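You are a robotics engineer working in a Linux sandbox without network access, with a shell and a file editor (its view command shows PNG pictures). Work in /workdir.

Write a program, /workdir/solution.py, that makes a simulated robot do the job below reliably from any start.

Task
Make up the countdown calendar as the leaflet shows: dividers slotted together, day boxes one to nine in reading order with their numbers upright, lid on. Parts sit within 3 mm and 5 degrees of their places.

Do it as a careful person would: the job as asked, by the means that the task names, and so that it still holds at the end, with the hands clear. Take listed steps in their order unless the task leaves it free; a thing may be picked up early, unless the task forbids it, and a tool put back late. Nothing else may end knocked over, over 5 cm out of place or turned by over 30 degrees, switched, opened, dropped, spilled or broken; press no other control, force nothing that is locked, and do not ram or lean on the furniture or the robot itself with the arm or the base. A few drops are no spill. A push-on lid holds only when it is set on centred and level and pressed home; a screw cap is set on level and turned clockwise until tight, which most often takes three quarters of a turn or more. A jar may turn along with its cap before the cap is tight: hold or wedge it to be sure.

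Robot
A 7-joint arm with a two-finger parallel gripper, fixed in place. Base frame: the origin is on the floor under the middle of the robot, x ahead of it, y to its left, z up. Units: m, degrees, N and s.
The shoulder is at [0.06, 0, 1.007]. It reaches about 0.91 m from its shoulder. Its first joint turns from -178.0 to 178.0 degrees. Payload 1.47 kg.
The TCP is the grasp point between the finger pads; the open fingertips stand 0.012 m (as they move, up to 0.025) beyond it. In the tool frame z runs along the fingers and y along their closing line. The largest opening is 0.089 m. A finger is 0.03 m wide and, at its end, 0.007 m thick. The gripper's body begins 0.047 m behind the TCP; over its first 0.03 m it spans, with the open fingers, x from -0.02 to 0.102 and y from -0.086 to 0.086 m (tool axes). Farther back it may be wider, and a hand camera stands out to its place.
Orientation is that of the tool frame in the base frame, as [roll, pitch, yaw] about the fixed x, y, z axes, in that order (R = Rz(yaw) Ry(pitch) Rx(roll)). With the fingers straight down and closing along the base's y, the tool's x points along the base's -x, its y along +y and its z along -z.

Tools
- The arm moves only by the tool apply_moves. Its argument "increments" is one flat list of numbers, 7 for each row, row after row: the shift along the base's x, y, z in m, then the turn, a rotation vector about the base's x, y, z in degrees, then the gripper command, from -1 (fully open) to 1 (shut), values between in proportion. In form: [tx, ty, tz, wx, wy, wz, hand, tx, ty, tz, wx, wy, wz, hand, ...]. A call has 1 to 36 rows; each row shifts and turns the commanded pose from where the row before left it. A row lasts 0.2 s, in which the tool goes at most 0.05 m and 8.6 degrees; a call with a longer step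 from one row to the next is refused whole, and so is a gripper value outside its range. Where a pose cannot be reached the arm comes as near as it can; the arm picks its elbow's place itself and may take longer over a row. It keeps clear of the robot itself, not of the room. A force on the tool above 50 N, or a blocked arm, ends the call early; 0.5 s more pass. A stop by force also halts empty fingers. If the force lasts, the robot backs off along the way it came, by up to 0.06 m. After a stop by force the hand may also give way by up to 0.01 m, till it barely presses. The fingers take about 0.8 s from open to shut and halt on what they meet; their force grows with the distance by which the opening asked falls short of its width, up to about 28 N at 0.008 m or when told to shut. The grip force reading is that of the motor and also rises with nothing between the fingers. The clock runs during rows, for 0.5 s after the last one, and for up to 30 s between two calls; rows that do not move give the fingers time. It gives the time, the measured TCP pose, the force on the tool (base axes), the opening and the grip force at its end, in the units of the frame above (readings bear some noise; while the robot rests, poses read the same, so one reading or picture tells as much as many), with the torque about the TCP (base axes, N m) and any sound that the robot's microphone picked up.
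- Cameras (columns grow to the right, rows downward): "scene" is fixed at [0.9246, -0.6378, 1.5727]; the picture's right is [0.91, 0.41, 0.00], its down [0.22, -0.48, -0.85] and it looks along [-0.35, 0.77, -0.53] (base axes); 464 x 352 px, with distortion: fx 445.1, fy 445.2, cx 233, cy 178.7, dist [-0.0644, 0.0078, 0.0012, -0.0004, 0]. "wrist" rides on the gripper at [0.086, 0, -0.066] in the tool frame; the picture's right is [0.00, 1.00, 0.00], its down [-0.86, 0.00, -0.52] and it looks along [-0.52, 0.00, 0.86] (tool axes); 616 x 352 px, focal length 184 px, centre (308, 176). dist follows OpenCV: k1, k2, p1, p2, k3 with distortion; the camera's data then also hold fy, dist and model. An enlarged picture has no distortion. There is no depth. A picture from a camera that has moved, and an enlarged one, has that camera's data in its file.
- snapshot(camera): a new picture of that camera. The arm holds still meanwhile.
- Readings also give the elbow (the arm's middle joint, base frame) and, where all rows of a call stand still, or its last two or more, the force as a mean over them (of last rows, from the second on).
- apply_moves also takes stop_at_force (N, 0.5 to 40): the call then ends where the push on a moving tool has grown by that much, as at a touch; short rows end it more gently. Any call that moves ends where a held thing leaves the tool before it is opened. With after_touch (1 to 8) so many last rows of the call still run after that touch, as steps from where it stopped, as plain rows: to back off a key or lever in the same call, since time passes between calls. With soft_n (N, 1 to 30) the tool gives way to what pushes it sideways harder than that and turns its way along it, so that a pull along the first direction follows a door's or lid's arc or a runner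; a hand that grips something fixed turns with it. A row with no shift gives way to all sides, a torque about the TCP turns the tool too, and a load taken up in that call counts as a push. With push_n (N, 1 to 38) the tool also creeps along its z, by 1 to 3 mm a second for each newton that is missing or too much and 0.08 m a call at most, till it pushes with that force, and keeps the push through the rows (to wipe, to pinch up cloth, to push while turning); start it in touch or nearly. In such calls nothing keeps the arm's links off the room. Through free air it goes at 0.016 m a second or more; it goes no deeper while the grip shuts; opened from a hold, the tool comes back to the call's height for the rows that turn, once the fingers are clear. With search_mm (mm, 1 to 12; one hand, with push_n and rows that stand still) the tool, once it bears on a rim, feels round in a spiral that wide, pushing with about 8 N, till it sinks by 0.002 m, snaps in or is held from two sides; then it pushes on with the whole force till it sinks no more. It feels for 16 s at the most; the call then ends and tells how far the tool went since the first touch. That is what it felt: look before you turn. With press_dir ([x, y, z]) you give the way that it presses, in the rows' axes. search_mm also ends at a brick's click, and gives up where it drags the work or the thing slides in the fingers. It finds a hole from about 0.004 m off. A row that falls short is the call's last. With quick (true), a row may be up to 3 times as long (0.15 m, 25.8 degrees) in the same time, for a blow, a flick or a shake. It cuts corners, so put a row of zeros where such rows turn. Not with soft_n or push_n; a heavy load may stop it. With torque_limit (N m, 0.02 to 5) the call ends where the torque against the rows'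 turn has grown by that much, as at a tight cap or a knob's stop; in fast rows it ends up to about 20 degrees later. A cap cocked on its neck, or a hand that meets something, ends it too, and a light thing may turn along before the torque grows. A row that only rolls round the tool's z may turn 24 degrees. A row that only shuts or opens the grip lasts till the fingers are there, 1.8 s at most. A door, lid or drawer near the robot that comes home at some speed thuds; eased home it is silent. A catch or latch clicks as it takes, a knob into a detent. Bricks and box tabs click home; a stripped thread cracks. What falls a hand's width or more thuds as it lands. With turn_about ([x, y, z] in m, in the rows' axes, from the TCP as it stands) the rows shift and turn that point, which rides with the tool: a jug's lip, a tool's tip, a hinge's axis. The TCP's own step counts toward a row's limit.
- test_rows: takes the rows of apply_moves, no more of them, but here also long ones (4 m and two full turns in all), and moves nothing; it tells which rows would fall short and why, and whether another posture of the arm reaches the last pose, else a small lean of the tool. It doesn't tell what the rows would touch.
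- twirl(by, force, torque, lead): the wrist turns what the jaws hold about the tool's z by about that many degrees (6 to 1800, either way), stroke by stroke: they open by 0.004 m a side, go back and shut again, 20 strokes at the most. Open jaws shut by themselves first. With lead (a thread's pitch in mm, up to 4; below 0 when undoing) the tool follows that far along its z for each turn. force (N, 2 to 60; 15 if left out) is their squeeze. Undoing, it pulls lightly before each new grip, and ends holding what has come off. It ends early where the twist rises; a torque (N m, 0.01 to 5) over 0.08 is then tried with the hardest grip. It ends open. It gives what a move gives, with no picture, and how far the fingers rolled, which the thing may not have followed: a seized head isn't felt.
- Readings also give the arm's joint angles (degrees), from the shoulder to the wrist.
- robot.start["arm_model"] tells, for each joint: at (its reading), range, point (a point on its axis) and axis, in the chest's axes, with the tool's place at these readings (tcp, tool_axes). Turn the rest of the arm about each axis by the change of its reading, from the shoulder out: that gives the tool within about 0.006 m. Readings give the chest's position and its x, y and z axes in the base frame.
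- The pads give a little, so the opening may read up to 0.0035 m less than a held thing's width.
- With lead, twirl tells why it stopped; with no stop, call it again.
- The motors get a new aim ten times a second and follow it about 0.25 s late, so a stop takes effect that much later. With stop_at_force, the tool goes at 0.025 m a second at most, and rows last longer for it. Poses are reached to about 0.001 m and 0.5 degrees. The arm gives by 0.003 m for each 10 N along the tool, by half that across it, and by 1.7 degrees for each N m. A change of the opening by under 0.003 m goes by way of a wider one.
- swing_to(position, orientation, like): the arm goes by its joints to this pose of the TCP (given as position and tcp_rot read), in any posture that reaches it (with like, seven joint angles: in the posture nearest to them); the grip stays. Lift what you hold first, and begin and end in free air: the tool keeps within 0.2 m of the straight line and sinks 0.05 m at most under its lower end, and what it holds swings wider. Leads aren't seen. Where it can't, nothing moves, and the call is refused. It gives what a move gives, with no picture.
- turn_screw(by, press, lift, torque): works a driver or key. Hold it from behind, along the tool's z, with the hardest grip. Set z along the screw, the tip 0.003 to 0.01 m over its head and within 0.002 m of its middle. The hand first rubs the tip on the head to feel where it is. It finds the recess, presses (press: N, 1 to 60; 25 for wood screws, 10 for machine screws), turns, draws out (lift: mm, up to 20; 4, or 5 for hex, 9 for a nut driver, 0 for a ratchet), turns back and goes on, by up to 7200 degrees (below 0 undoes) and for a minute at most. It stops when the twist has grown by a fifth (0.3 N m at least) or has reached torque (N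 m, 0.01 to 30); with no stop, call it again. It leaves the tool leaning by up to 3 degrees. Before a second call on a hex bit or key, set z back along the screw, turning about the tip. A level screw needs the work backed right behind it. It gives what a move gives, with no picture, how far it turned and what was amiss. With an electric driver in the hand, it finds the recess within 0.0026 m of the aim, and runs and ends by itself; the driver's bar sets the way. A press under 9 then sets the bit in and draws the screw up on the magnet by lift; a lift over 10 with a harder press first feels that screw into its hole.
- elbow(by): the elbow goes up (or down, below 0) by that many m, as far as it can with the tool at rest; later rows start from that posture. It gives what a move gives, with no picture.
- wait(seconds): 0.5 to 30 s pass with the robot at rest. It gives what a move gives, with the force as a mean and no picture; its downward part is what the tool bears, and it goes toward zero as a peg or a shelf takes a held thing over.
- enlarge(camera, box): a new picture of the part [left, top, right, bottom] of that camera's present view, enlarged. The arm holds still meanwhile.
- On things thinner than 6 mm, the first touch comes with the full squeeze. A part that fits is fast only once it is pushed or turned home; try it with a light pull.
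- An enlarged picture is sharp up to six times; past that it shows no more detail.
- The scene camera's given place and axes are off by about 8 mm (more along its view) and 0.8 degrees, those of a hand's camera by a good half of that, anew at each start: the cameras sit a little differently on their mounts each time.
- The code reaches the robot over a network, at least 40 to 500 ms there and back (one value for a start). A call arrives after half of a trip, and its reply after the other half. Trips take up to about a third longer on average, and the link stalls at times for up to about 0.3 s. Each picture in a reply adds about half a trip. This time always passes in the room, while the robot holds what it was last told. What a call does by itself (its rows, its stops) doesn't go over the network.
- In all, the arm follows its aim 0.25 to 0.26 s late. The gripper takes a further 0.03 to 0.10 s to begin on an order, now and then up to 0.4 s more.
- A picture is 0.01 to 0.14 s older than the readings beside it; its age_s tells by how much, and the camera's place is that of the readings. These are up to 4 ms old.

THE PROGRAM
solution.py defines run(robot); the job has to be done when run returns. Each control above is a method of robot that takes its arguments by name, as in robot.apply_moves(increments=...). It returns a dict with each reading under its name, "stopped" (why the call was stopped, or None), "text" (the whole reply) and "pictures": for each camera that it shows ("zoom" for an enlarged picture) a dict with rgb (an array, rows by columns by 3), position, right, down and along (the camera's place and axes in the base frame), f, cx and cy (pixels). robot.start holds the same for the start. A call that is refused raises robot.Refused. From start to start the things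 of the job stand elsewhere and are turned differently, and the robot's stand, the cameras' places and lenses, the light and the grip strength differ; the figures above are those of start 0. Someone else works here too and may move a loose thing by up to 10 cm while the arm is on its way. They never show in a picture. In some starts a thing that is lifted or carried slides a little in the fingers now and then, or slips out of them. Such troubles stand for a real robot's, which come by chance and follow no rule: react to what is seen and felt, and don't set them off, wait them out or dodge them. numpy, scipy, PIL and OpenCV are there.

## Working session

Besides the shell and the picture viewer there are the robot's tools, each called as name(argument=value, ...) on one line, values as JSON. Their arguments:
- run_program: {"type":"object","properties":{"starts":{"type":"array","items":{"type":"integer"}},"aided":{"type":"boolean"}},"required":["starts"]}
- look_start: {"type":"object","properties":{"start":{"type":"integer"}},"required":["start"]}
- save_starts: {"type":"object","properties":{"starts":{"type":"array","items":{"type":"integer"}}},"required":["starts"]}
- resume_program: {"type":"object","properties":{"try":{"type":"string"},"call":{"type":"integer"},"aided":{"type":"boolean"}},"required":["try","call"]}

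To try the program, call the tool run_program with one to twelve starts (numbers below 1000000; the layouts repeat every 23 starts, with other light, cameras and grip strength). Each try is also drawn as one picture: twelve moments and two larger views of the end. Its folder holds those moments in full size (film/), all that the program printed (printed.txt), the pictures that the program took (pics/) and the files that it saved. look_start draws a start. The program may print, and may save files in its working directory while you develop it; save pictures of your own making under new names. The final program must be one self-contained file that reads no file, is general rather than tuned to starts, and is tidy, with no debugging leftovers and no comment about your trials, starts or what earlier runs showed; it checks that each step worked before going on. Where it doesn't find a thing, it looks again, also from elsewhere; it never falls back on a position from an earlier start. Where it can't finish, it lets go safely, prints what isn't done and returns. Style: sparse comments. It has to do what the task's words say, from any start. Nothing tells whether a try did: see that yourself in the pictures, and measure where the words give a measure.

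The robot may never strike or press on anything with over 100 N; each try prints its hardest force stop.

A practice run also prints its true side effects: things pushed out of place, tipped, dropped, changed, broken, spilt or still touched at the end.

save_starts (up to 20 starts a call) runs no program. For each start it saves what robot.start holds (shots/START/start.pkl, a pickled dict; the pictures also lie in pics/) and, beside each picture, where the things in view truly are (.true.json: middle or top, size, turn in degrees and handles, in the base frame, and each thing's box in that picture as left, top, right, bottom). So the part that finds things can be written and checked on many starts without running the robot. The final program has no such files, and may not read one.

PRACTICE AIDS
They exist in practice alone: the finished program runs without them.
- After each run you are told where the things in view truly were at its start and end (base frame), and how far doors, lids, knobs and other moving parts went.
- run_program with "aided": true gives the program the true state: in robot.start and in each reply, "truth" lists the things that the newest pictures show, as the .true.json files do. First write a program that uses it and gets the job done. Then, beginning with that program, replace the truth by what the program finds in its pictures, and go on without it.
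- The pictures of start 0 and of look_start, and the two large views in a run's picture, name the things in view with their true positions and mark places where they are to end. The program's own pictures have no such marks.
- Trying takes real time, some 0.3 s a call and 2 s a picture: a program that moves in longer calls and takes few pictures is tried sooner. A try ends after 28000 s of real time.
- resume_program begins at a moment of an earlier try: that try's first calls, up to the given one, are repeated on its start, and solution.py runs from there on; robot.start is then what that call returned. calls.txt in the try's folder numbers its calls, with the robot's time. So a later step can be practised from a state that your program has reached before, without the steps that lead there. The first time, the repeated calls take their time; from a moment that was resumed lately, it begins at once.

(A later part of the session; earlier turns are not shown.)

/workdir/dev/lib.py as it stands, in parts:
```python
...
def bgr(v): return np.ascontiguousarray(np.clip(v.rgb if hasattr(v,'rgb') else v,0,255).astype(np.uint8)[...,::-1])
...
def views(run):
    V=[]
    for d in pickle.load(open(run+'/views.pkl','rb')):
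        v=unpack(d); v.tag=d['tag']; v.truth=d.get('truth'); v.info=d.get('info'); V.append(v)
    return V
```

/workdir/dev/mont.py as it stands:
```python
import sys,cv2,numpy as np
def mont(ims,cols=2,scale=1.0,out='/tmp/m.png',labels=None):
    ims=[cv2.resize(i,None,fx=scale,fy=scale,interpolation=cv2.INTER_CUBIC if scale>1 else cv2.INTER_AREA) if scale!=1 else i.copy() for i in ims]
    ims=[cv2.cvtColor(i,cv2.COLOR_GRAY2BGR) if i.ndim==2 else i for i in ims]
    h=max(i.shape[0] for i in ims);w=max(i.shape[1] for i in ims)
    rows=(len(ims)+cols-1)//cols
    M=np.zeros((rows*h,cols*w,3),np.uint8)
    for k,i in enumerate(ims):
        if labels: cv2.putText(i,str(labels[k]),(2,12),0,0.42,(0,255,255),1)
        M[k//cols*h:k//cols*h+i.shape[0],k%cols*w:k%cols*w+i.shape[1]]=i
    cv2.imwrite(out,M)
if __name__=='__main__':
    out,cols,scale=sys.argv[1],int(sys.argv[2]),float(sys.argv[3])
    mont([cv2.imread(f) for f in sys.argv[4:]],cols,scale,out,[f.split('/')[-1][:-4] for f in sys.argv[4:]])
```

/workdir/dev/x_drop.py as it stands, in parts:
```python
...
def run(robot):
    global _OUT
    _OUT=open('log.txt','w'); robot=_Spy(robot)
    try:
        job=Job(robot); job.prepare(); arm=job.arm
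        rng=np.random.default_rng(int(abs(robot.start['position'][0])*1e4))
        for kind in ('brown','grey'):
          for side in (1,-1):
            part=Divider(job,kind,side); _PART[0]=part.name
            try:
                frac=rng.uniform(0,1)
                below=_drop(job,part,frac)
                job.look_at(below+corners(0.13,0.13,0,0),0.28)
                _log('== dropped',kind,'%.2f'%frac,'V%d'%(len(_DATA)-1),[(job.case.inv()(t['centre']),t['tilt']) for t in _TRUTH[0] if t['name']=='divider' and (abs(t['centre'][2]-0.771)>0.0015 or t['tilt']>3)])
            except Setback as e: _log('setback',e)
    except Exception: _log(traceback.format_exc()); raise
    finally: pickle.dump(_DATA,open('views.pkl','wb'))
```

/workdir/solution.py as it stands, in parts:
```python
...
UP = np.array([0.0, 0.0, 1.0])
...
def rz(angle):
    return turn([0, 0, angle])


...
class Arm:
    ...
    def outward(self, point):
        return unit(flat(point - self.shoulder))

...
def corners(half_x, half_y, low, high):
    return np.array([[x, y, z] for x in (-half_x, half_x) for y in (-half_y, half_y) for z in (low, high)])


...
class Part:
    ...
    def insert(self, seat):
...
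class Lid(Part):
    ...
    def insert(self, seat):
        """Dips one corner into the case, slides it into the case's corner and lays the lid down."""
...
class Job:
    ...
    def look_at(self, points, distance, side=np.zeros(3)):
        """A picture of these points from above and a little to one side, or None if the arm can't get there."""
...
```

View /tmp/m.png

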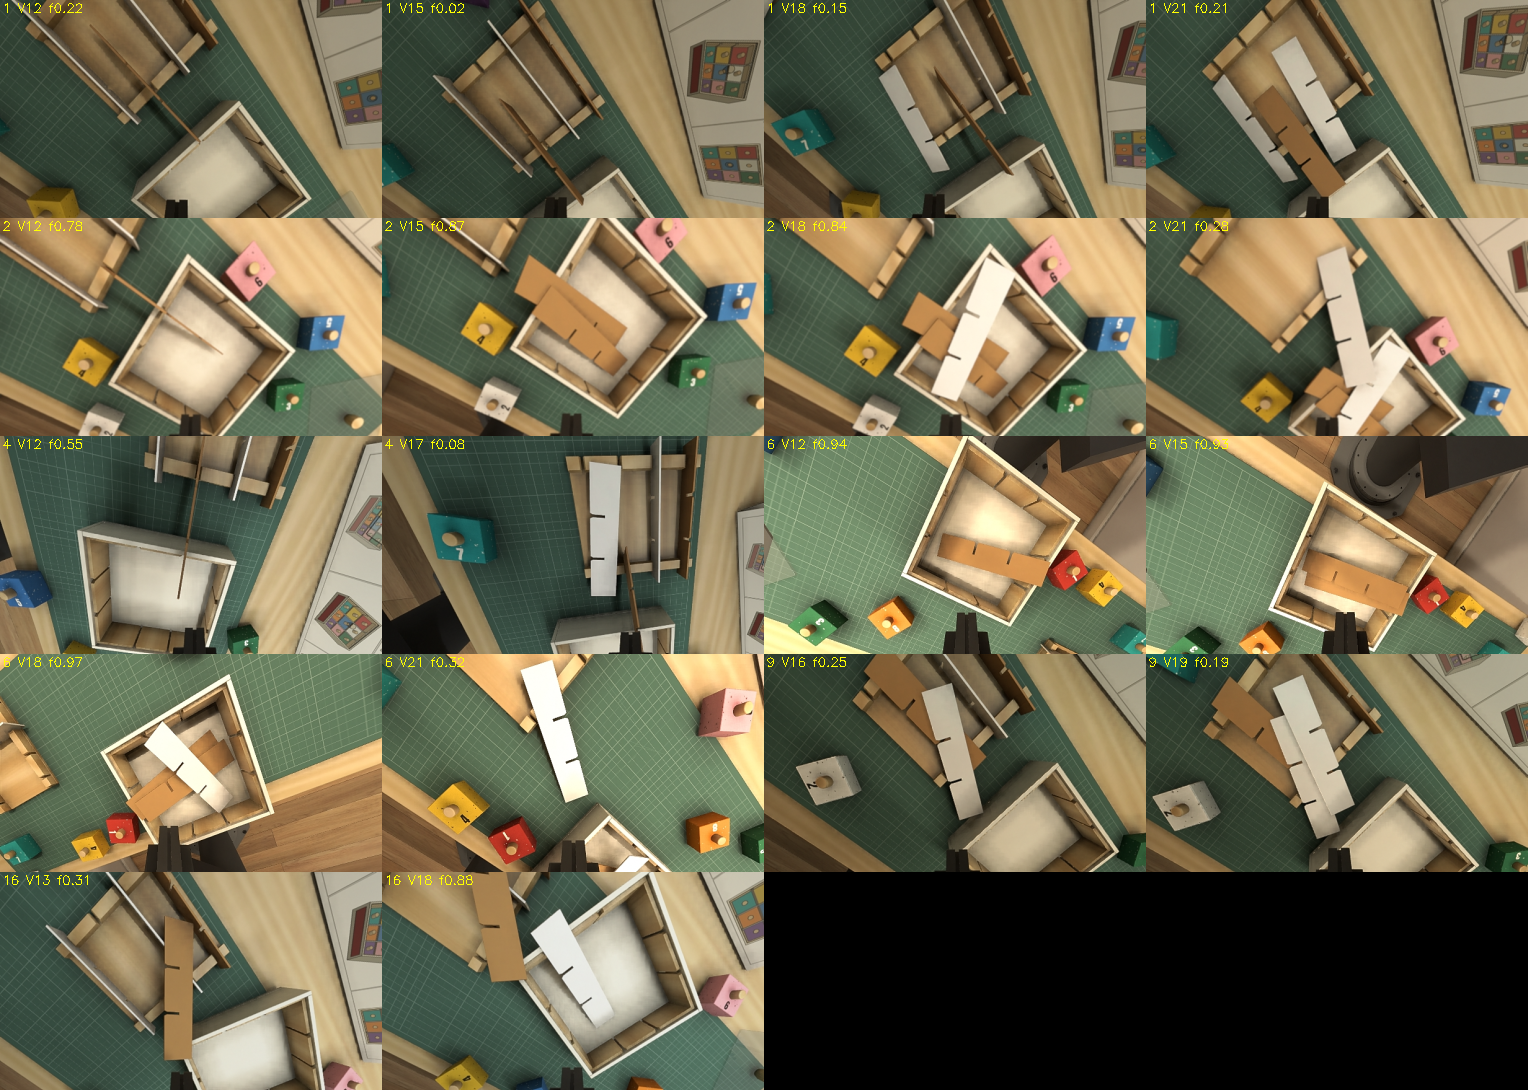

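```bash
cd /workdir && python3 - <<'E'
p='dev/x_drop.py'; s=open(p).read()
s=s.replace("for kind in ('brown','grey'):\n          for side in (1,-1):","order=['brown','grey'][::rng.choice([1,-1])]\n        for kind in order:\n          for side in (1,):")
s=s.replace("job.look_at(below+corners(0.13,0.13,0,0),0.28)","for a in (0,120,240): job.look_at(below+0.03*UP+corners(0.115,0.115,0,0),0.22,rz(a)@arm.outward(below))")
s=s.replace("'V%d'%(len(_DATA)-1),","'V%d'%(len(_DATA)-3),'below',below,")
open(p,'w').write(s)
E
sh dev/build.sh dev/x_drop.py && python3 -c "import ast;ast.parse(open('solution.py').read())"; python3 - <<'E'
import sys; sys.path.insert(0,'/workdir/dev')
from lib import *
V=views('/workdir/runs/023_start2'); print([t for t in V[12].truth if t['name']=='divider'][:1], cv2.__version__)
E
cat src/30_case.py | sed -n 1,60p; cat src/55_lid.py
```

```text
[{'name': 'divider', 'centre': [0.371, 0.477, 0.814], 'size': [0.154, 0.002, 0.034], 'yaw': -44.0, 'tilt': 35, 'foot_top_z': [0.756, 0.873]}] 4.12.0


# The case's frame lies in the middle of its rim, with the label toward -y.
RIM_OUT, RIM_IN, LINER_IN = 0.083, 0.078, 0.074
CASE_HEIGHT, CASE_DEPTH, LINER_DROP, PITCH = 0.062, 0.054, 0.006, 0.050
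BOARD_HALF, BOARD_THICK = (0.39, 0.16), 0.008


def find_board(views, z, shoulder):
    """The board's pose, y pointing away from the robot, and the share of it that shows green."""
    plan = Plan(Pose([shoulder[0], shoulder[1], z]), 1.1, 1.1, 0.008)
    green, seen = 0.0, 0.0
    for view in views:
        image, valid = plan.of(view)
        t = tint(image)
        green = green + valid * ((t[..., 0] < -0.10) & (np.abs(t[..., 1]) < 0.35))
        seen = seen + valid
    votes = np.where(green > 0, 1.0, -0.25 * (seen > 0)).astype(np.float32)
    size = tuple(int(2 * half / plan.step) | 1 for half in BOARD_HALF)
    found = []
    for angle in range(0, 180, 2):
        image, point = plan.turned(votes, angle)
        value, where = best_pixel(cv2.blur(image, size, borderType=cv2.BORDER_CONSTANT))
        found.append((value, angle, point(*where)))
    value, angle, middle = max(found, key=lambda f: f[0])
    if rz(angle)[:, 1] @ (middle - shoulder) < 0:
        angle += 180
    return Pose(middle, rz(angle)), value


def spot_case(view, near, spread, angles, heights):
    """Looks for the rim's bright square. Returns a score and a pose."""
    best = (-1.0, near)
    step = 0.002
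    band, side, length = 0.0055 / step, (RIM_OUT + RIM_IN) / 2 / step, int(0.14 / step) | 1
    for dz in heights:
        centre = view.cam.p + (near.p - view.cam.p) * (1 - dz / (view.cam.p[2] - near.p[2]))
        plan = Plan(Pose(centre, near.R), spread + 0.125, spread + 0.125, step)
        image, valid = plan.of(view)
        layers = np.dstack([np.log(image[..., 2] + 10), valid]).astype(np.float32)
        for angle in angles:
            both, point = plan.turned(layers, angle)
            light, ok = both[..., 0], both[..., 1] > 0.99
            sides = []
            for dx, dy in ((1, 0), (0, 1)):
                a, b = (light - shifted(light, s * band * dx, s * band * dy) for s in (1, -1))
                ridge = np.where(ok, np.clip(np.minimum(a, b), -0.1, 0.3), 0.03).astype(np.float32)
                ridge = cv2.blur(ridge, (1, length) if dx else (length, 1))
                sides += [shifted(ridge, s * side * dx, s * side * dy) for s in (1, -1)]
            sides = np.sort(sides, 0)
            value, where = best_pixel((sides[0] + 2 * sides[1] + sides[2]) / 4)
            if value > best[0]:
                best = (value, Pose(point(*where), near.R @ rz(angle)))
    return best


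def rim_marks(view, case, reach, hidden=None):
    points, places, normals, weights = [], [], [], []
    pixels = max(reach / view.pixel_size(case.p), 1.2)
    for half, sign in ((RIM_OUT, 1), (RIM_IN, -1)):


# The lid's frame lies in the middle of the plate's top.
LID_HALF, LID_THICK, LID_KNOB_RADIUS, LID_KNOB_HEIGHT = 0.077, 0.003, 0.0114, 0.022


def richness(rgb, white):
    """How far a colour is from grey; the clear lid lessens that."""
    return np.log(np.linalg.norm(tint(rgb) - white, axis=-1) + 0.08)


def spot_lid(view, near, half_x, half_y, white, avoid=None):
    """Looks for a dulled square with a bright knob in its middle. Returns a score and a pose."""
    step = 0.002
    plan = Plan(near, half_x + 0.115, half_y + 0.115, step)
    image, valid = plan.of(view)
    rich = cv2.medianBlur(richness(image, white).astype(np.float32), 3)
    top, top_valid = Plan(near.raised(LID_KNOB_HEIGHT), half_x + 0.115, half_y + 0.115, step).of(view)
    light = np.log(top[..., 0] + 10) * Paint(white + (0.13, -0.33), 0.3)(top) ** 0.1
    knob = cv2.filter2D(light, -1, ring(step, 0, 0.009)) - cv2.filter2D(light, -1, ring(step, 0.013, 0.018))
    knob = cv2.dilate(np.clip(knob, -0.2, 0.3) * top_valid, np.ones((3, 3), np.uint8))
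    if avoid is not None:
        knob[np.abs(avoid.inv()(plan.points)[..., :2]).max(-1) < RIM_OUT + 0.04] = -1
    layers = np.dstack([rich, valid, knob]).astype(np.float32)
    side, length = LID_HALF / step, int(0.144 / step) | 1
    best = (-1.0, near)
    for angle in range(0, 90, 3):
        turned, point = plan.turned(layers, angle)
        rich, ok = turned[..., 0], cv2.erode(turned[..., 1], np.ones((5, 5), np.uint8)) > 0.99
        sides = []
        for dx, dy in ((1, 0), (0, 1)):
            change = shifted(rich, 2 * dx, 2 * dy) - shifted(rich, -2 * dx, -2 * dy)
            for s in (1, -1):
                edge = np.where(ok, np.clip(s * change, -0.15, 0.25), 0.02).astype(np.float32)
                sides.append(shifted(cv2.blur(edge, (1, length) if dx else (length, 1)), s * side * dx, s * side * dy))
        sides = np.sort(sides, 0)
        value, where = best_pixel((sides[0] + 2 * sides[1] + sides[2] + sides[3]) / 5 + 0.5 * turned[..., 2])
        if value > best[0]:
            best = (value, Pose(point(*where), near.R @ rz(angle)))
    return best


def lid_marks(view, lid, reach, white):
    model = square(LID_HALF, 0, 0.002, 0.004)
    edges = placed(lid, model)
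    uv, normal = across(view, edges)
    ok = view.inside(uv, 4) & ~hidden_by_hand(view, edges[:, :3])
    model, uv, normal = model[ok], uv[ok], normal[ok]
    if not ok.any():
        return Marks(view, model[:, :3], uv, normal, np.zeros(0))
    if not hasattr(view, "plain"):
        view.plain = cv2.medianBlur(view.rgb, 5)
    pixels = max(reach / view.pixel_size(lid.p), 1.5)
    steps, profile = profiles(view, uv, normal, pixels + 5, view.plain, spread=3)
    rich = richness(profile, white)
    wide = np.pad(rich, ((0, 0), (7, 7)), mode="edge")
    lasting = np.clip((wide[:, :-14] - wide[:, 14:]) / 0.12, 0, 1)
    contrast = np.linalg.norm(slope(profile), axis=-1) / np.sqrt(profile.mean(-1) + 20)
    offset, height = peaks(steps, contrast, pixels, lasting)
    return Marks(view, model[:, :3], uv + offset[:, None] * normal, normal, np.clip(height / 0.15, 0, 1))


def spot_knob(view, lid):
    """The lid shifted so that its knob lies on the nearest bright disc."""
    plan = Plan(lid.raised(LID_KNOB_HEIGHT), 0.03, 0.03, 0.0005)
    light = np.log(plan.of(view)[0][..., 0] + 10)
    inner, outer = (cv2.filter2D(light, -1, ring(plan.step, *radii)) for radii in ((0.008, 0.011), (0.0124, 0.0145)))
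    _, (column, row) = best_pixel((inner - outer)[30:-30, 30:-30])
    return Pose(plan.point(column + 30, row + 30) - LID_KNOB_HEIGHT * UP, lid.R)


def knob_marks(view, lid, reach):
    out = np.array([rz(angle)[:, 0] for angle in range(0, 360, 8)])
    model = np.hstack([LID_KNOB_RADIUS * out + LID_KNOB_HEIGHT * UP, np.cross(UP, out)])
    edges = placed(lid, model)
    uv, normal = across(view, edges)
    pixels = max(reach / view.pixel_size(lid.p), 1.2)
    steps, profile = profiles(view, uv, normal, pixels + 2, spread=0.7)
    offset, height = peaks(steps, slope(profile[..., 0]), pixels)
    weight = np.clip(height / 6, 0, 1) * ~hidden_by_hand(view, edges[:, :3])
    return Marks(view, model[:, :3], uv + offset[:, None] * normal, normal, weight)


def fit_lid(views, lid, white):
    """The place comes from the knob and the turn from the plate's faint edges. Returns the support of each."""
    level = 0.001, 0.001, 0.001
    if len(views) > 1:
        knobs = [spot_knob(view, lid).raised(LID_KNOB_HEIGHT).p for view in views]
        rays = np.column_stack([unit(knobs[0] - views[0].cam.p), unit(views[1].cam.p - knobs[1])])
        along = np.linalg.solve(rays.T @ rays + 0.002 * np.eye(2), rays.T @ (knobs[1] - knobs[0]))[0]
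        lid = lid.raised(np.clip(along, -0.008, 0.008) * rays[2, 0])
    lid, knob_support = fit_pose(lambda pose, reach: [knob_marks(view, pose, reach) for view in views],
                                 spot_knob(views[0], lid), (0.002, 0.0015, 0.0015), (2, 2, 0.1 * len(views) ** 2, *level))
    plate, edge_support = fit_pose(lambda pose, reach: [lid_marks(view, pose, reach, white) for view in views], lid,
                                   (0.005, 0.003, 0.002, 0.0012, 0.001), (0.3, 0.3, 0.3, 0.1, 0.1, 2))
    return Pose(lid.p, rz(plate.yaw)), knob_support, edge_support
```

run_program(starts=[0,5,8,10,12,13,15,17,19,21], aided=true)

```text
start 0: the program ran to its end; ended at 103 s after 50 calls; force stops 0; side effects: none; picture: runs/024_start0/film.png
truly, at the start (base frame, m): calendar case middle [0.428, 0.456, 0.779], turned -45.0 degrees; divider middle [0.293, 0.626, 0.771], turned -45.0 degrees; divider middle [0.35, 0.682, 0.771], turned -45.0 degrees; divider middle [0.265, 0.598, 0.771], turned -45.0 degrees; divider middle [0.322, 0.654, 0.771], turned -45.0 degrees; day box middle [0.463, 0.156, 0.769], turned 33.0 degrees; day box middle [0.067, 0.663, 0.768], turned 44.0 degrees; day box middle [0.518, 0.561, 0.77], turned 169.0 degrees; day box middle [0.149, 0.586, 0.77], turned 54.0 degrees; day box middle [0.587, 0.12, 0.77], turned 59.0 degrees; day box middle [0.35, 0.267, 0.769], turned -87.0 degrees; day box middle [0.158, 0.687, 0.77], turned 135.0 degrees; day box middle [0.581, 0.428, 0.77], turned 120.0 degrees; day box middle [0.233, 0.763, 0.77], turned 132.0 degrees; calendar lid middle [0.742, 0.294, 0.76], turned 80.0 degrees; project board middle [0.414, 0.442, 0.744], turned -45.0 degrees
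truly, at the end (base frame, m): calendar case middle [0.428, 0.456, 0.779], turned -45.0 degrees; divider middle [0.294, 0.626, 0.771], turned -45.0 degrees; divider middle [0.35, 0.683, 0.771], turned -45.0 degrees; divider middle [0.347, 0.548, 0.801], turned -89.0 degrees; divider middle [0.322, 0.655, 0.771], turned -45.0 degrees; day box middle [0.463, 0.156, 0.769], turned 33.0 degrees; day box middle [0.067, 0.663, 0.768], turned 44.0 degrees; day box middle [0.518, 0.561, 0.77], turned 169.0 degrees; day box middle [0.149, 0.586, 0.77], turned 54.0 degrees; day box middle [0.587, 0.12, 0.77], turned 59.0 degrees; day box middle [0.35, 0.267, 0.769], turned -87.0 degrees; day box middle [0.158, 0.687, 0.77], turned 135.0 degrees; day box middle [0.581, 0.428, 0.77], turned 120.0 degrees; day box middle [0.233, 0.763, 0.77], turned 132.0 degrees; calendar lid middle [0.742, 0.294, 0.76], turned 80.0 degrees; project board middle [0.414, 0.442, 0.744], turned -45.0 degrees

start 5: the program ran to its end; ended at 142 s after 73 calls; force stops 0; side effects: none; picture: runs/024_start5/film.png
truly, at the start (base frame, m): calendar case middle [0.463, 0.279, 0.779], turned -45.0 degrees; divider middle [0.329, 0.449, 0.771], turned -45.0 degrees; divider middle [0.385, 0.506, 0.771], turned -45.0 degrees; divider middle [0.301, 0.421, 0.771], turned -45.0 degrees; divider middle [0.357, 0.477, 0.771], turned -45.0 degrees; day box middle [0.542, -0.011, 0.77], turned -28.0 degrees; day box middle [0.423, 0.641, 0.762], turned 46.0 degrees; day box middle [0.613, 0.23, 0.77], turned 21.0 degrees; day box middle [0.086, 0.464, 0.769], turned -18.0 degrees; day box middle [0.626, -0.086, 0.77], turned -14.0 degrees; day box middle [0.489, 0.097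, 0.77], turned 160.0 degrees; day box middle [0.33, 0.213, 0.77], turned -67.0 degrees; day box middle [0.376, 0.133, 0.77], turned -121.0 degrees; day box middle [0.204, 0.335, 0.77], turned 70.0 degrees; calendar lid middle [0.742, 0.139, 0.76], turned 34.0 degrees
truly, at the end (base frame, m): calendar case middle [0.463, 0.279, 0.779], turned -45.0 degrees; divider middle [0.376, 0.396, 0.775], turned -108.0 degrees; divider middle [0.385, 0.505, 0.771], turned -45.0 degrees; divider middle [0.441, 0.312, 0.785], turned -116.0 degrees; divider middle [0.357, 0.478, 0.771], turned -45.0 degrees; day box middle [0.542, -0.011, 0.77], turned -28.0 degrees; day box middle [0.423, 0.641, 0.762], turned 46.0 degrees; day box middle [0.613, 0.23, 0.77], turned 21.0 degrees; day box middle [0.086, 0.464, 0.769], turned -18.0 degrees; day box middle [0.626, -0.086, 0.77], turned -14.0 degrees; day box middle [0.489, 0.097, 0.77], turned 160.0 degrees; day box middle [0.33, 0.213, 0.77], turned -67.0 degrees; day box middle [0.376, 0.133, 0.77], turned -121.0 degrees; day box middle [0.204, 0.335, 0.77], turned 70.0 degrees; calendar lid middle [0.742, 0.139, 0.76], turned 34.0 degrees; project board middle [0.449, 0.265, 0.744], turned -45.0 degrees

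start 8: the program ran to its end; ended at 134 s after 66 calls; force stops 0; side effects: none; picture: runs/024_start8/film.png
truly, at the start (base frame, m): calendar case middle [0.286, 0.456, 0.779], turned -45.0 degrees; divider middle [0.152, 0.626, 0.771], turned -45.0 degrees; divider middle [0.209, 0.682, 0.771], turned -45.0 degrees; divider middle [0.124, 0.598, 0.771], turned -45.0 degrees; divider middle [0.18, 0.654, 0.771], turned -45.0 degrees; day box middle [0.421, 0.337, 0.77], turned 62.0 degrees; day box middle [0.018, 0.68, 0.77], turned -63.0 degrees; day box middle [0.349, 0.609, 0.768], turned -178.0 degrees; day box middle [0.305, 0.281, 0.77], turned -84.0 degrees; day box middle [0.484, 0.113, 0.77], turned -173.0 degrees; day box middle [0.473, 0.238, 0.77], turned -141.0 degrees; day box middle [0.04, 0.472, 0.77], turned -16.0 degrees; day box middle [0.383, 0.218, 0.77], turned 25.0 degrees; day box middle [0.083, 0.774, 0.77], turned -6.0 degrees; calendar lid middle [0.586, 0.305, 0.76], turned 129.0 degrees; card stand middle [0.166, 0.64, 0.758], turned -45.0 degrees
truly, at the end (base frame, m): calendar case middle [0.286, 0.456, 0.779], turned -45.0 degrees; divider middle [0.156, 0.62, 0.771], turned -45.0 degrees; divider middle [0.207, 0.681, 0.771], turned -45.0 degrees; divider middle [0.125, 0.54, 0.753], turned -76.0 degrees; divider middle [0.179, 0.653, 0.771], turned -45.0 degrees; day box middle [0.421, 0.337, 0.77], turned 62.0 degrees; day box middle [0.018, 0.68, 0.77], turned -63.0 degrees; day box middle [0.349, 0.609, 0.768], turned -178.0 degrees; day box middle [0.305, 0.281, 0.77], turned -84.0 degrees; day box middle [0.484, 0.113, 0.77], turned -173.0 degrees; day box middle [0.473, 0.238, 0.77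], turned -141.0 degrees; day box middle [0.04, 0.472, 0.77], turned -16.0 degrees; day box middle [0.383, 0.218, 0.77], turned 25.0 degrees; day box middle [0.083, 0.774, 0.77], turned -6.0 degrees; calendar lid middle [0.586, 0.305, 0.76], turned 129.0 degrees; project board middle [0.272, 0.442, 0.744], turned -45.0 degrees

start 10: the program ran to its end; ended at 129 s after 65 calls; force stops 0; side effects: none; picture: runs/024_start10/film.png
truly, at the start (base frame, m): calendar case middle [0.373, 0.333, 0.779], turned -53.0 degrees; divider middle [0.187, 0.59, 0.771], turned -45.0 degrees; divider middle [0.244, 0.647, 0.771], turned -45.0 degrees; divider middle [0.159, 0.562, 0.771], turned -45.0 degrees; divider middle [0.216, 0.619, 0.771], turned -45.0 degrees; day box middle [0.407, 0.096, 0.77], turned -132.0 degrees; day box middle [0.526, 0.4, 0.77], turned 1.0 degrees; day box middle [0.094, 0.438, 0.77], turned -113.0 degrees; day box middle [0.544, 0.11, 0.77], turned -138.0 degrees; day box middle [0.245, 0.247, 0.77], turned -3.0 degrees; day box middle [0.017, 0.576, 0.77], turned 17.0 degrees; day box middle [0.429, 0.501, 0.77], turned 86.0 degrees; day box middle [-0.043, 0.631, 0.768], turned 99.0 degrees; calendar lid middle [0.64, 0.252, 0.76], turned -109.0 degrees; project board middle [0.308, 0.407, 0.744], turned -45.0 degrees
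truly, at the end (base frame, m): calendar case middle [0.373, 0.333, 0.779], turned -53.0 degrees; divider middle [0.187, 0.591, 0.771], turned -45.0 degrees; divider middle [0.316, 0.491, 0.766], turned -45.0 degrees; divider middle [0.272, 0.467, 0.749], turned -90.0 degrees; divider middle [0.216, 0.619, 0.771], turned -45.0 degrees; day box middle [0.407, 0.096, 0.77], turned -132.0 degrees; day box middle [0.031, 0.749, 0.762], turned -133.0 degrees; day box middle [0.526, 0.4, 0.77], turned 1.0 degrees; day box middle [0.094, 0.438, 0.77], turned -113.0 degrees; day box middle [0.544, 0.11, 0.77], turned -138.0 degrees; day box middle [0.245, 0.247, 0.77], turned -3.0 degrees; day box middle [0.017, 0.576, 0.77], turned 17.0 degrees; day box middle [0.429, 0.501, 0.77], turned 86.0 degrees; day box middle [-0.043, 0.631, 0.768], turned 99.0 degrees; calendar lid middle [0.64, 0.252, 0.76], turned -109.0 degrees; project board middle [0.308, 0.407, 0.744], turned -45.0 degrees

start 12: the program ran to its end; ended at 149 s after 73 calls; force stops 0; side effects: none; picture: runs/024_start12/film.png
truly, at the start (base frame, m): calendar case middle [0.364, 0.466, 0.779], turned 142.0 degrees; divider middle [0.258, 0.661, 0.771], turned -45.0 degrees; divider middle [0.315, 0.718, 0.771], turned -45.0 degrees; divider middle [0.23, 0.633, 0.771], turned -45.0 degrees; divider middle [0.286, 0.689, 0.771], turned -45.0 degrees; day box middle [0.467, 0.247, 0.77], turned -38.0 degrees; day box middle [0.016, 0.647, 0.77], turned 134.0 degrees; day box middle [0.431, 0.318, 0.77], turned 81.0 degrees; day box middle [0.183, 0.479, 0.77], turned -164.0 degrees; day box middle [0.612, 0.369, 0.77], turned -141.0 degrees; day box middle [0.478, 0.638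, 0.767], turned -118.0 degrees; day box middle [0.083, 0.549, 0.77], turned 18.0 degrees; day box middle [0.607, 0.473, 0.77], turned -46.0 degrees; day box middle [0.11, 0.655, 0.77], turned -90.0 degrees; calendar lid middle [0.653, 0.242, 0.76], turned -134.0 degrees; card stand middle [0.272, 0.675, 0.758], turned -45.0 degrees
truly, at the end (base frame, m): calendar case middle [0.364, 0.466, 0.779], turned 141.0 degrees; divider middle [0.284, 0.562, 0.791], turned -42.0 degrees; divider middle [0.314, 0.718, 0.771], turned -45.0 degrees; divider middle [0.392, 0.444, 0.805], turned -125.0 degrees; divider middle [0.286, 0.689, 0.771], turned -45.0 degrees; day box middle [0.467, 0.247, 0.77], turned -38.0 degrees; day box middle [0.016, 0.647, 0.77], turned 134.0 degrees; day box middle [0.431, 0.318, 0.77], turned 81.0 degrees; day box middle [0.183, 0.479, 0.77], turned -164.0 degrees; day box middle [0.612, 0.369, 0.77], turned -141.0 degrees; day box middle [0.478, 0.638, 0.767], turned -118.0 degrees; day box middle [0.083, 0.549, 0.77], turned 18.0 degrees; day box middle [0.607, 0.473, 0.77], turned -46.0 degrees; day box middle [0.11, 0.655, 0.77], turned -90.0 degrees; calendar lid middle [0.653, 0.242, 0.76], turned -134.0 degrees; project board middle [0.378, 0.477, 0.744], turned -45.0 degrees

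start 13: the program ran to its end; ended at 129 s after 69 calls; force stops 0; side effects: none; picture: runs/024_start13/film.png
truly, at the start (base frame, m): calendar case middle [0.428, 0.385, 0.779], turned -45.0 degrees; divider middle [0.293, 0.555, 0.771], turned -45.0 degrees; divider middle [0.35, 0.612, 0.771], turned -45.0 degrees; divider middle [0.265, 0.527, 0.771], turned -45.0 degrees; divider middle [0.322, 0.583, 0.771], turned -45.0 degrees; day box middle [0.454, 0.178, 0.77], turned 77.0 degrees; day box middle [0.107, 0.54, 0.77], turned 9.0 degrees; day box middle [0.54, 0.269, 0.77], turned -74.0 degrees; day box middle [0.307, 0.298, 0.77], turned 163.0 degrees; day box middle [0.617, 0.067, 0.77], turned 91.0 degrees; day box middle [0.615, 0.435, 0.762], turned -43.0 degrees; day box middle [0.152, 0.472, 0.77], turned -71.0 degrees; day box middle [0.381, 0.226, 0.77], turned -72.0 degrees; day box middle [0.376, 0.732, 0.762], turned -83.0 degrees; calendar lid middle [0.716, 0.178, 0.76], turned -134.0 degrees; project board middle [0.414, 0.371, 0.744], turned -45.0 degrees
truly, at the end (base frame, m): calendar case middle [0.428, 0.385, 0.779], turned -45.0 degrees; divider middle [0.371, 0.514, 0.789], turned -26.0 degrees; divider middle [0.35, 0.612, 0.771], turned -45.0 degrees; divider middle [0.305, 0.477, 0.769], turned -87.0 degrees; divider middle [0.322, 0.584, 0.771], turned -45.0 degrees; day box middle [0.454, 0.178, 0.77], turned 77.0 degrees; day box middle [0.107, 0.54, 0.77], turned 9.0 degrees; day box middle [0.54, 0.269, 0.77], turned -74.0 degrees; day box middle [0.307, 0.298, 0.77], turned 163.0 degrees; day box middle [0.617, 0.067, 0.77], turned 91.0 degrees; day box middle [0.152, 0.472, 0.77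], turned -71.0 degrees; day box middle [0.381, 0.226, 0.77], turned -72.0 degrees; day box middle [0.376, 0.732, 0.762], turned -83.0 degrees; calendar lid middle [0.716, 0.178, 0.76], turned -134.0 degrees; project board middle [0.414, 0.371, 0.744], turned -45.0 degrees; card stand middle [0.308, 0.569, 0.758], turned -45.0 degrees

start 15: the program ran to its end; ended at 137 s after 65 calls; force stops 0; side effects: none; picture: runs/024_start15/film.png
truly, at the start (base frame, m): calendar case middle [0.538, 0.067, 0.779], turned -88.0 degrees; divider middle [0.556, 0.283, 0.771], turned -88.0 degrees; divider middle [0.636, 0.285, 0.771], turned -88.0 degrees; divider middle [0.516, 0.281, 0.771], turned -88.0 degrees; divider middle [0.596, 0.284, 0.771], turned -88.0 degrees; day box middle [0.462, -0.086, 0.77], turned 116.0 degrees; day box middle [0.4, 0.469, 0.768], turned 111.0 degrees; day box middle [0.367, 0.13, 0.77], turned 166.0 degrees; day box middle [0.377, 0.243, 0.77], turned -2.0 degrees; day box middle [0.432, -0.195, 0.77], turned 148.0 degrees; day box middle [0.61, -0.09, 0.77], turned -134.0 degrees; day box middle [0.411, 0.33, 0.77], turned 73.0 degrees; day box middle [0.385, -0.019, 0.77], turned 62.0 degrees; day box middle [0.503, 0.453, 0.77], turned 16.0 degrees; calendar lid middle [0.606, -0.305, 0.76], turned -132.0 degrees; project board middle [0.518, 0.066, 0.744], turned -88.0 degrees
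truly, at the end (base frame, m): calendar case middle [0.538, 0.067, 0.779], turned -88.0 degrees; divider middle [0.562, 0.124, 0.815], turned -87.0 degrees; divider middle [0.636, 0.285, 0.771], turned -88.0 degrees; divider middle [0.516, 0.182, 0.749], turned -176.0 degrees; divider middle [0.597, 0.284, 0.771], turned -88.0 degrees; day box middle [0.462, -0.086, 0.77], turned 116.0 degrees; day box middle [0.4, 0.469, 0.768], turned 111.0 degrees; day box middle [0.367, 0.13, 0.77], turned 166.0 degrees; day box middle [0.377, 0.243, 0.77], turned -2.0 degrees; day box middle [0.432, -0.195, 0.77], turned 148.0 degrees; day box middle [0.61, -0.09, 0.77], turned -134.0 degrees; day box middle [0.411, 0.33, 0.77], turned 73.0 degrees; day box middle [0.385, -0.019, 0.77], turned 62.0 degrees; day box middle [0.503, 0.453, 0.77], turned 16.0 degrees; calendar lid middle [0.606, -0.305, 0.76], turned -132.0 degrees; project board middle [0.518, 0.066, 0.744], turned -88.0 degrees

start 17: the program ran to its end; ended at 163 s after 67 calls; force stops 0; side effects: none; picture: runs/024_start17/film.png
truly, at the start (base frame, m): calendar case middle [0.534, 0.209, 0.779], turned -45.0 degrees; divider middle [0.4, 0.378, 0.771], turned -45.0 degrees; divider middle [0.456, 0.435, 0.771], turned -45.0 degrees; divider middle [0.371, 0.35, 0.771], turned -45.0 degrees; divider middle [0.428, 0.407, 0.771], turned -45.0 degrees; day box middle [0.389, 0.089, 0.769], turned -97.0 degrees; day box middle [0.364, 0.518, 0.77], turned 178.0 degrees; day box middle [0.733, 0.197, 0.77], turned 33.0 degrees; day box middle [0.571, 0.391, 0.768], turned -117.0 degrees; day box middle [0.686, -0.184, 0.77], turned 66.0 degrees; day box middle [0.679, 0.274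, 0.769], turned 34.0 degrees; day box middle [0.212, 0.407, 0.77], turned -92.0 degrees; day box middle [0.465, 0.044, 0.77], turned -36.0 degrees; day box middle [0.247, 0.508, 0.767], turned -91.0 degrees; calendar lid middle [0.798, 0.038, 0.76], turned 149.0 degrees; card stand middle [0.414, 0.392, 0.758], turned -45.0 degrees
truly, at the end (base frame, m): calendar case middle [0.534, 0.209, 0.779], turned -45.0 degrees; divider middle [0.508, 0.254, 0.811], turned -168.0 degrees; divider middle [0.456, 0.435, 0.771], turned -45.0 degrees; divider middle [0.414, 0.317, 0.769], turned -56.0 degrees; divider middle [0.428, 0.407, 0.771], turned -45.0 degrees; day box middle [0.389, 0.089, 0.769], turned -97.0 degrees; day box middle [0.364, 0.518, 0.77], turned 178.0 degrees; day box middle [0.733, 0.197, 0.77], turned 33.0 degrees; day box middle [0.571, 0.391, 0.768], turned -117.0 degrees; day box middle [0.686, -0.184, 0.77], turned 66.0 degrees; day box middle [0.679, 0.274, 0.769], turned 34.0 degrees; day box middle [0.212, 0.407, 0.77], turned -92.0 degrees; day box middle [0.465, 0.044, 0.77], turned -36.0 degrees; day box middle [0.247, 0.508, 0.767], turned -91.0 degrees; calendar lid middle [0.798, 0.038, 0.76], turned 149.0 degrees; project board middle [0.52, 0.194, 0.744], turned -45.0 degrees

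start 19: the program ran to its end; ended at 136 s after 68 calls; force stops 0; side effects: none; picture: runs/024_start19/film.png
truly, at the start (base frame, m): calendar case middle [0.38, 0.391, 0.779], turned -131.0 degrees; divider middle [0.293, 0.626, 0.771], turned -45.0 degrees; divider middle [0.35, 0.682, 0.771], turned -45.0 degrees; divider middle [0.265, 0.598, 0.771], turned -45.0 degrees; divider middle [0.322, 0.654, 0.771], turned -45.0 degrees; day box middle [0.511, 0.199, 0.77], turned 87.0 degrees; day box middle [0.211, 0.422, 0.77], turned 69.0 degrees; day box middle [0.472, 0.489, 0.77], turned 104.0 degrees; day box middle [0.072, 0.666, 0.769], turned -163.0 degrees; day box middle [0.533, 0.076, 0.768], turned -126.0 degrees; day box middle [0.528, 0.327, 0.77], turned -28.0 degrees; day box middle [0.16, 0.684, 0.77], turned 43.0 degrees; day box middle [0.44, 0.245, 0.77], turned -120.0 degrees; day box middle [0.241, 0.762, 0.77], turned -82.0 degrees; calendar lid middle [0.72, 0.28, 0.76], turned -73.0 degrees; card stand middle [0.308, 0.64, 0.758], turned -45.0 degrees
truly, at the end (base frame, m): calendar case middle [0.38, 0.391, 0.779], turned -131.0 degrees; divider middle [0.27, 0.549, 0.761], turned -138.0 degrees; divider middle [0.35, 0.682, 0.771], turned -45.0 degrees; divider middle [0.298, 0.497, 0.786], turned -54.0 degrees; divider middle [0.321, 0.654, 0.771], turned -45.0 degrees; day box middle [0.511, 0.199, 0.77], turned 87.0 degrees; day box middle [0.211, 0.422, 0.77], turned 69.0 degrees; day box middle [0.472, 0.489, 0.77], turned 104.0 degrees; day box middle [0.072, 0.666, 0.769], turned -163.0 degrees; day box middle [0.533, 0.076, 0.768], turned -126.0 degrees; day box middle [0.528, 0.327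, 0.77], turned -28.0 degrees; day box middle [0.16, 0.684, 0.77], turned 43.0 degrees; day box middle [0.44, 0.245, 0.77], turned -120.0 degrees; day box middle [0.241, 0.762, 0.77], turned -82.0 degrees; calendar lid middle [0.72, 0.28, 0.76], turned -73.0 degrees; project board middle [0.414, 0.442, 0.744], turned -45.0 degrees

start 21: the program ran to its end; ended at 140 s after 68 calls; force stops 0; side effects: none; picture: runs/024_start21/film.png
truly, at the start (base frame, m): calendar case middle [0.564, 0.115, 0.779], turned 7.0 degrees; divider middle [0.55, 0.335, 0.771], turned -90.0 degrees; divider middle [0.63, 0.335, 0.771], turned -90.0 degrees; divider middle [0.51, 0.335, 0.771], turned -90.0 degrees; divider middle [0.59, 0.335, 0.771], turned -90.0 degrees; day box middle [0.478, -0.026, 0.77], turned 87.0 degrees; day box middle [0.488, 0.527, 0.768], turned -55.0 degrees; day box middle [0.375, 0.133, 0.77], turned -140.0 degrees; day box middle [0.596, 0.528, 0.768], turned 29.0 degrees; day box middle [0.362, -0.255, 0.77], turned -29.0 degrees; day box middle [0.452, -0.124, 0.77], turned -51.0 degrees; day box middle [0.452, 0.269, 0.77], turned 88.0 degrees; day box middle [0.351, 0.036, 0.77], turned -53.0 degrees; day box middle [0.383, 0.495, 0.77], turned 15.0 degrees; calendar lid middle [0.6, -0.193, 0.76], turned 158.0 degrees
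truly, at the end (base frame, m): calendar case middle [0.564, 0.115, 0.779], turned 7.0 degrees; divider middle [0.55, 0.335, 0.771], turned -90.0 degrees; divider middle [0.629, 0.335, 0.771], turned -90.0 degrees; divider middle [0.511, 0.264, 0.783], turned -88.0 degrees; divider middle [0.589, 0.335, 0.771], turned -90.0 degrees; day box middle [0.478, -0.026, 0.77], turned 87.0 degrees; day box middle [0.488, 0.527, 0.768], turned -55.0 degrees; day box middle [0.375, 0.133, 0.77], turned -140.0 degrees; day box middle [0.596, 0.528, 0.768], turned 29.0 degrees; day box middle [0.362, -0.255, 0.77], turned -29.0 degrees; day box middle [0.452, -0.124, 0.77], turned -51.0 degrees; day box middle [0.452, 0.269, 0.77], turned 88.0 degrees; day box middle [0.351, 0.036, 0.77], turned -53.0 degrees; day box middle [0.383, 0.495, 0.77], turned 15.0 degrees; calendar lid middle [0.6, -0.193, 0.76], turned 158.0 degrees; card stand middle [0.569, 0.335, 0.758], turned -90.0 degrees
```

```bash
cd /workdir && grep -e setback runs/024_start*/log.txt | cut -c1-200; cat > dev/cards.py <<'E'
import sys,re; sys.path.insert(0,'/workdir/dev')
from lib import *
def samples():
    for s in (0,5,8,10,12,13,15,17,19,21):
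        V=views('/workdir/runs/024_start%d'%s)
        for kind,k,b in re.findall(r'== dropped (\w+) \S+ V(\d+) below \[([^\]]*)\]',open('/workdir/runs/024_start%d/log.txt'%s).read()):
            k=int(k); yield '%d%s'%(s,kind[0]),kind,V[k:k+3],np.array(b.split(),float)/1e3
E
cat > /tmp/a.py <<'E'
import sys; sys.path.insert(0,'dev')
from cards import *
ims=[];lab=[]
for n,kind,V,b in samples():
    ims+=[bgr(v) for v in V[:2]]; lab+=[n]*2
mont(ims,6,0.42,labels=lab)
E
python3 /tmp/a.py
```

```text
runs/024_start0/log.txt:setback the brown divider is no longer where it was seen
```

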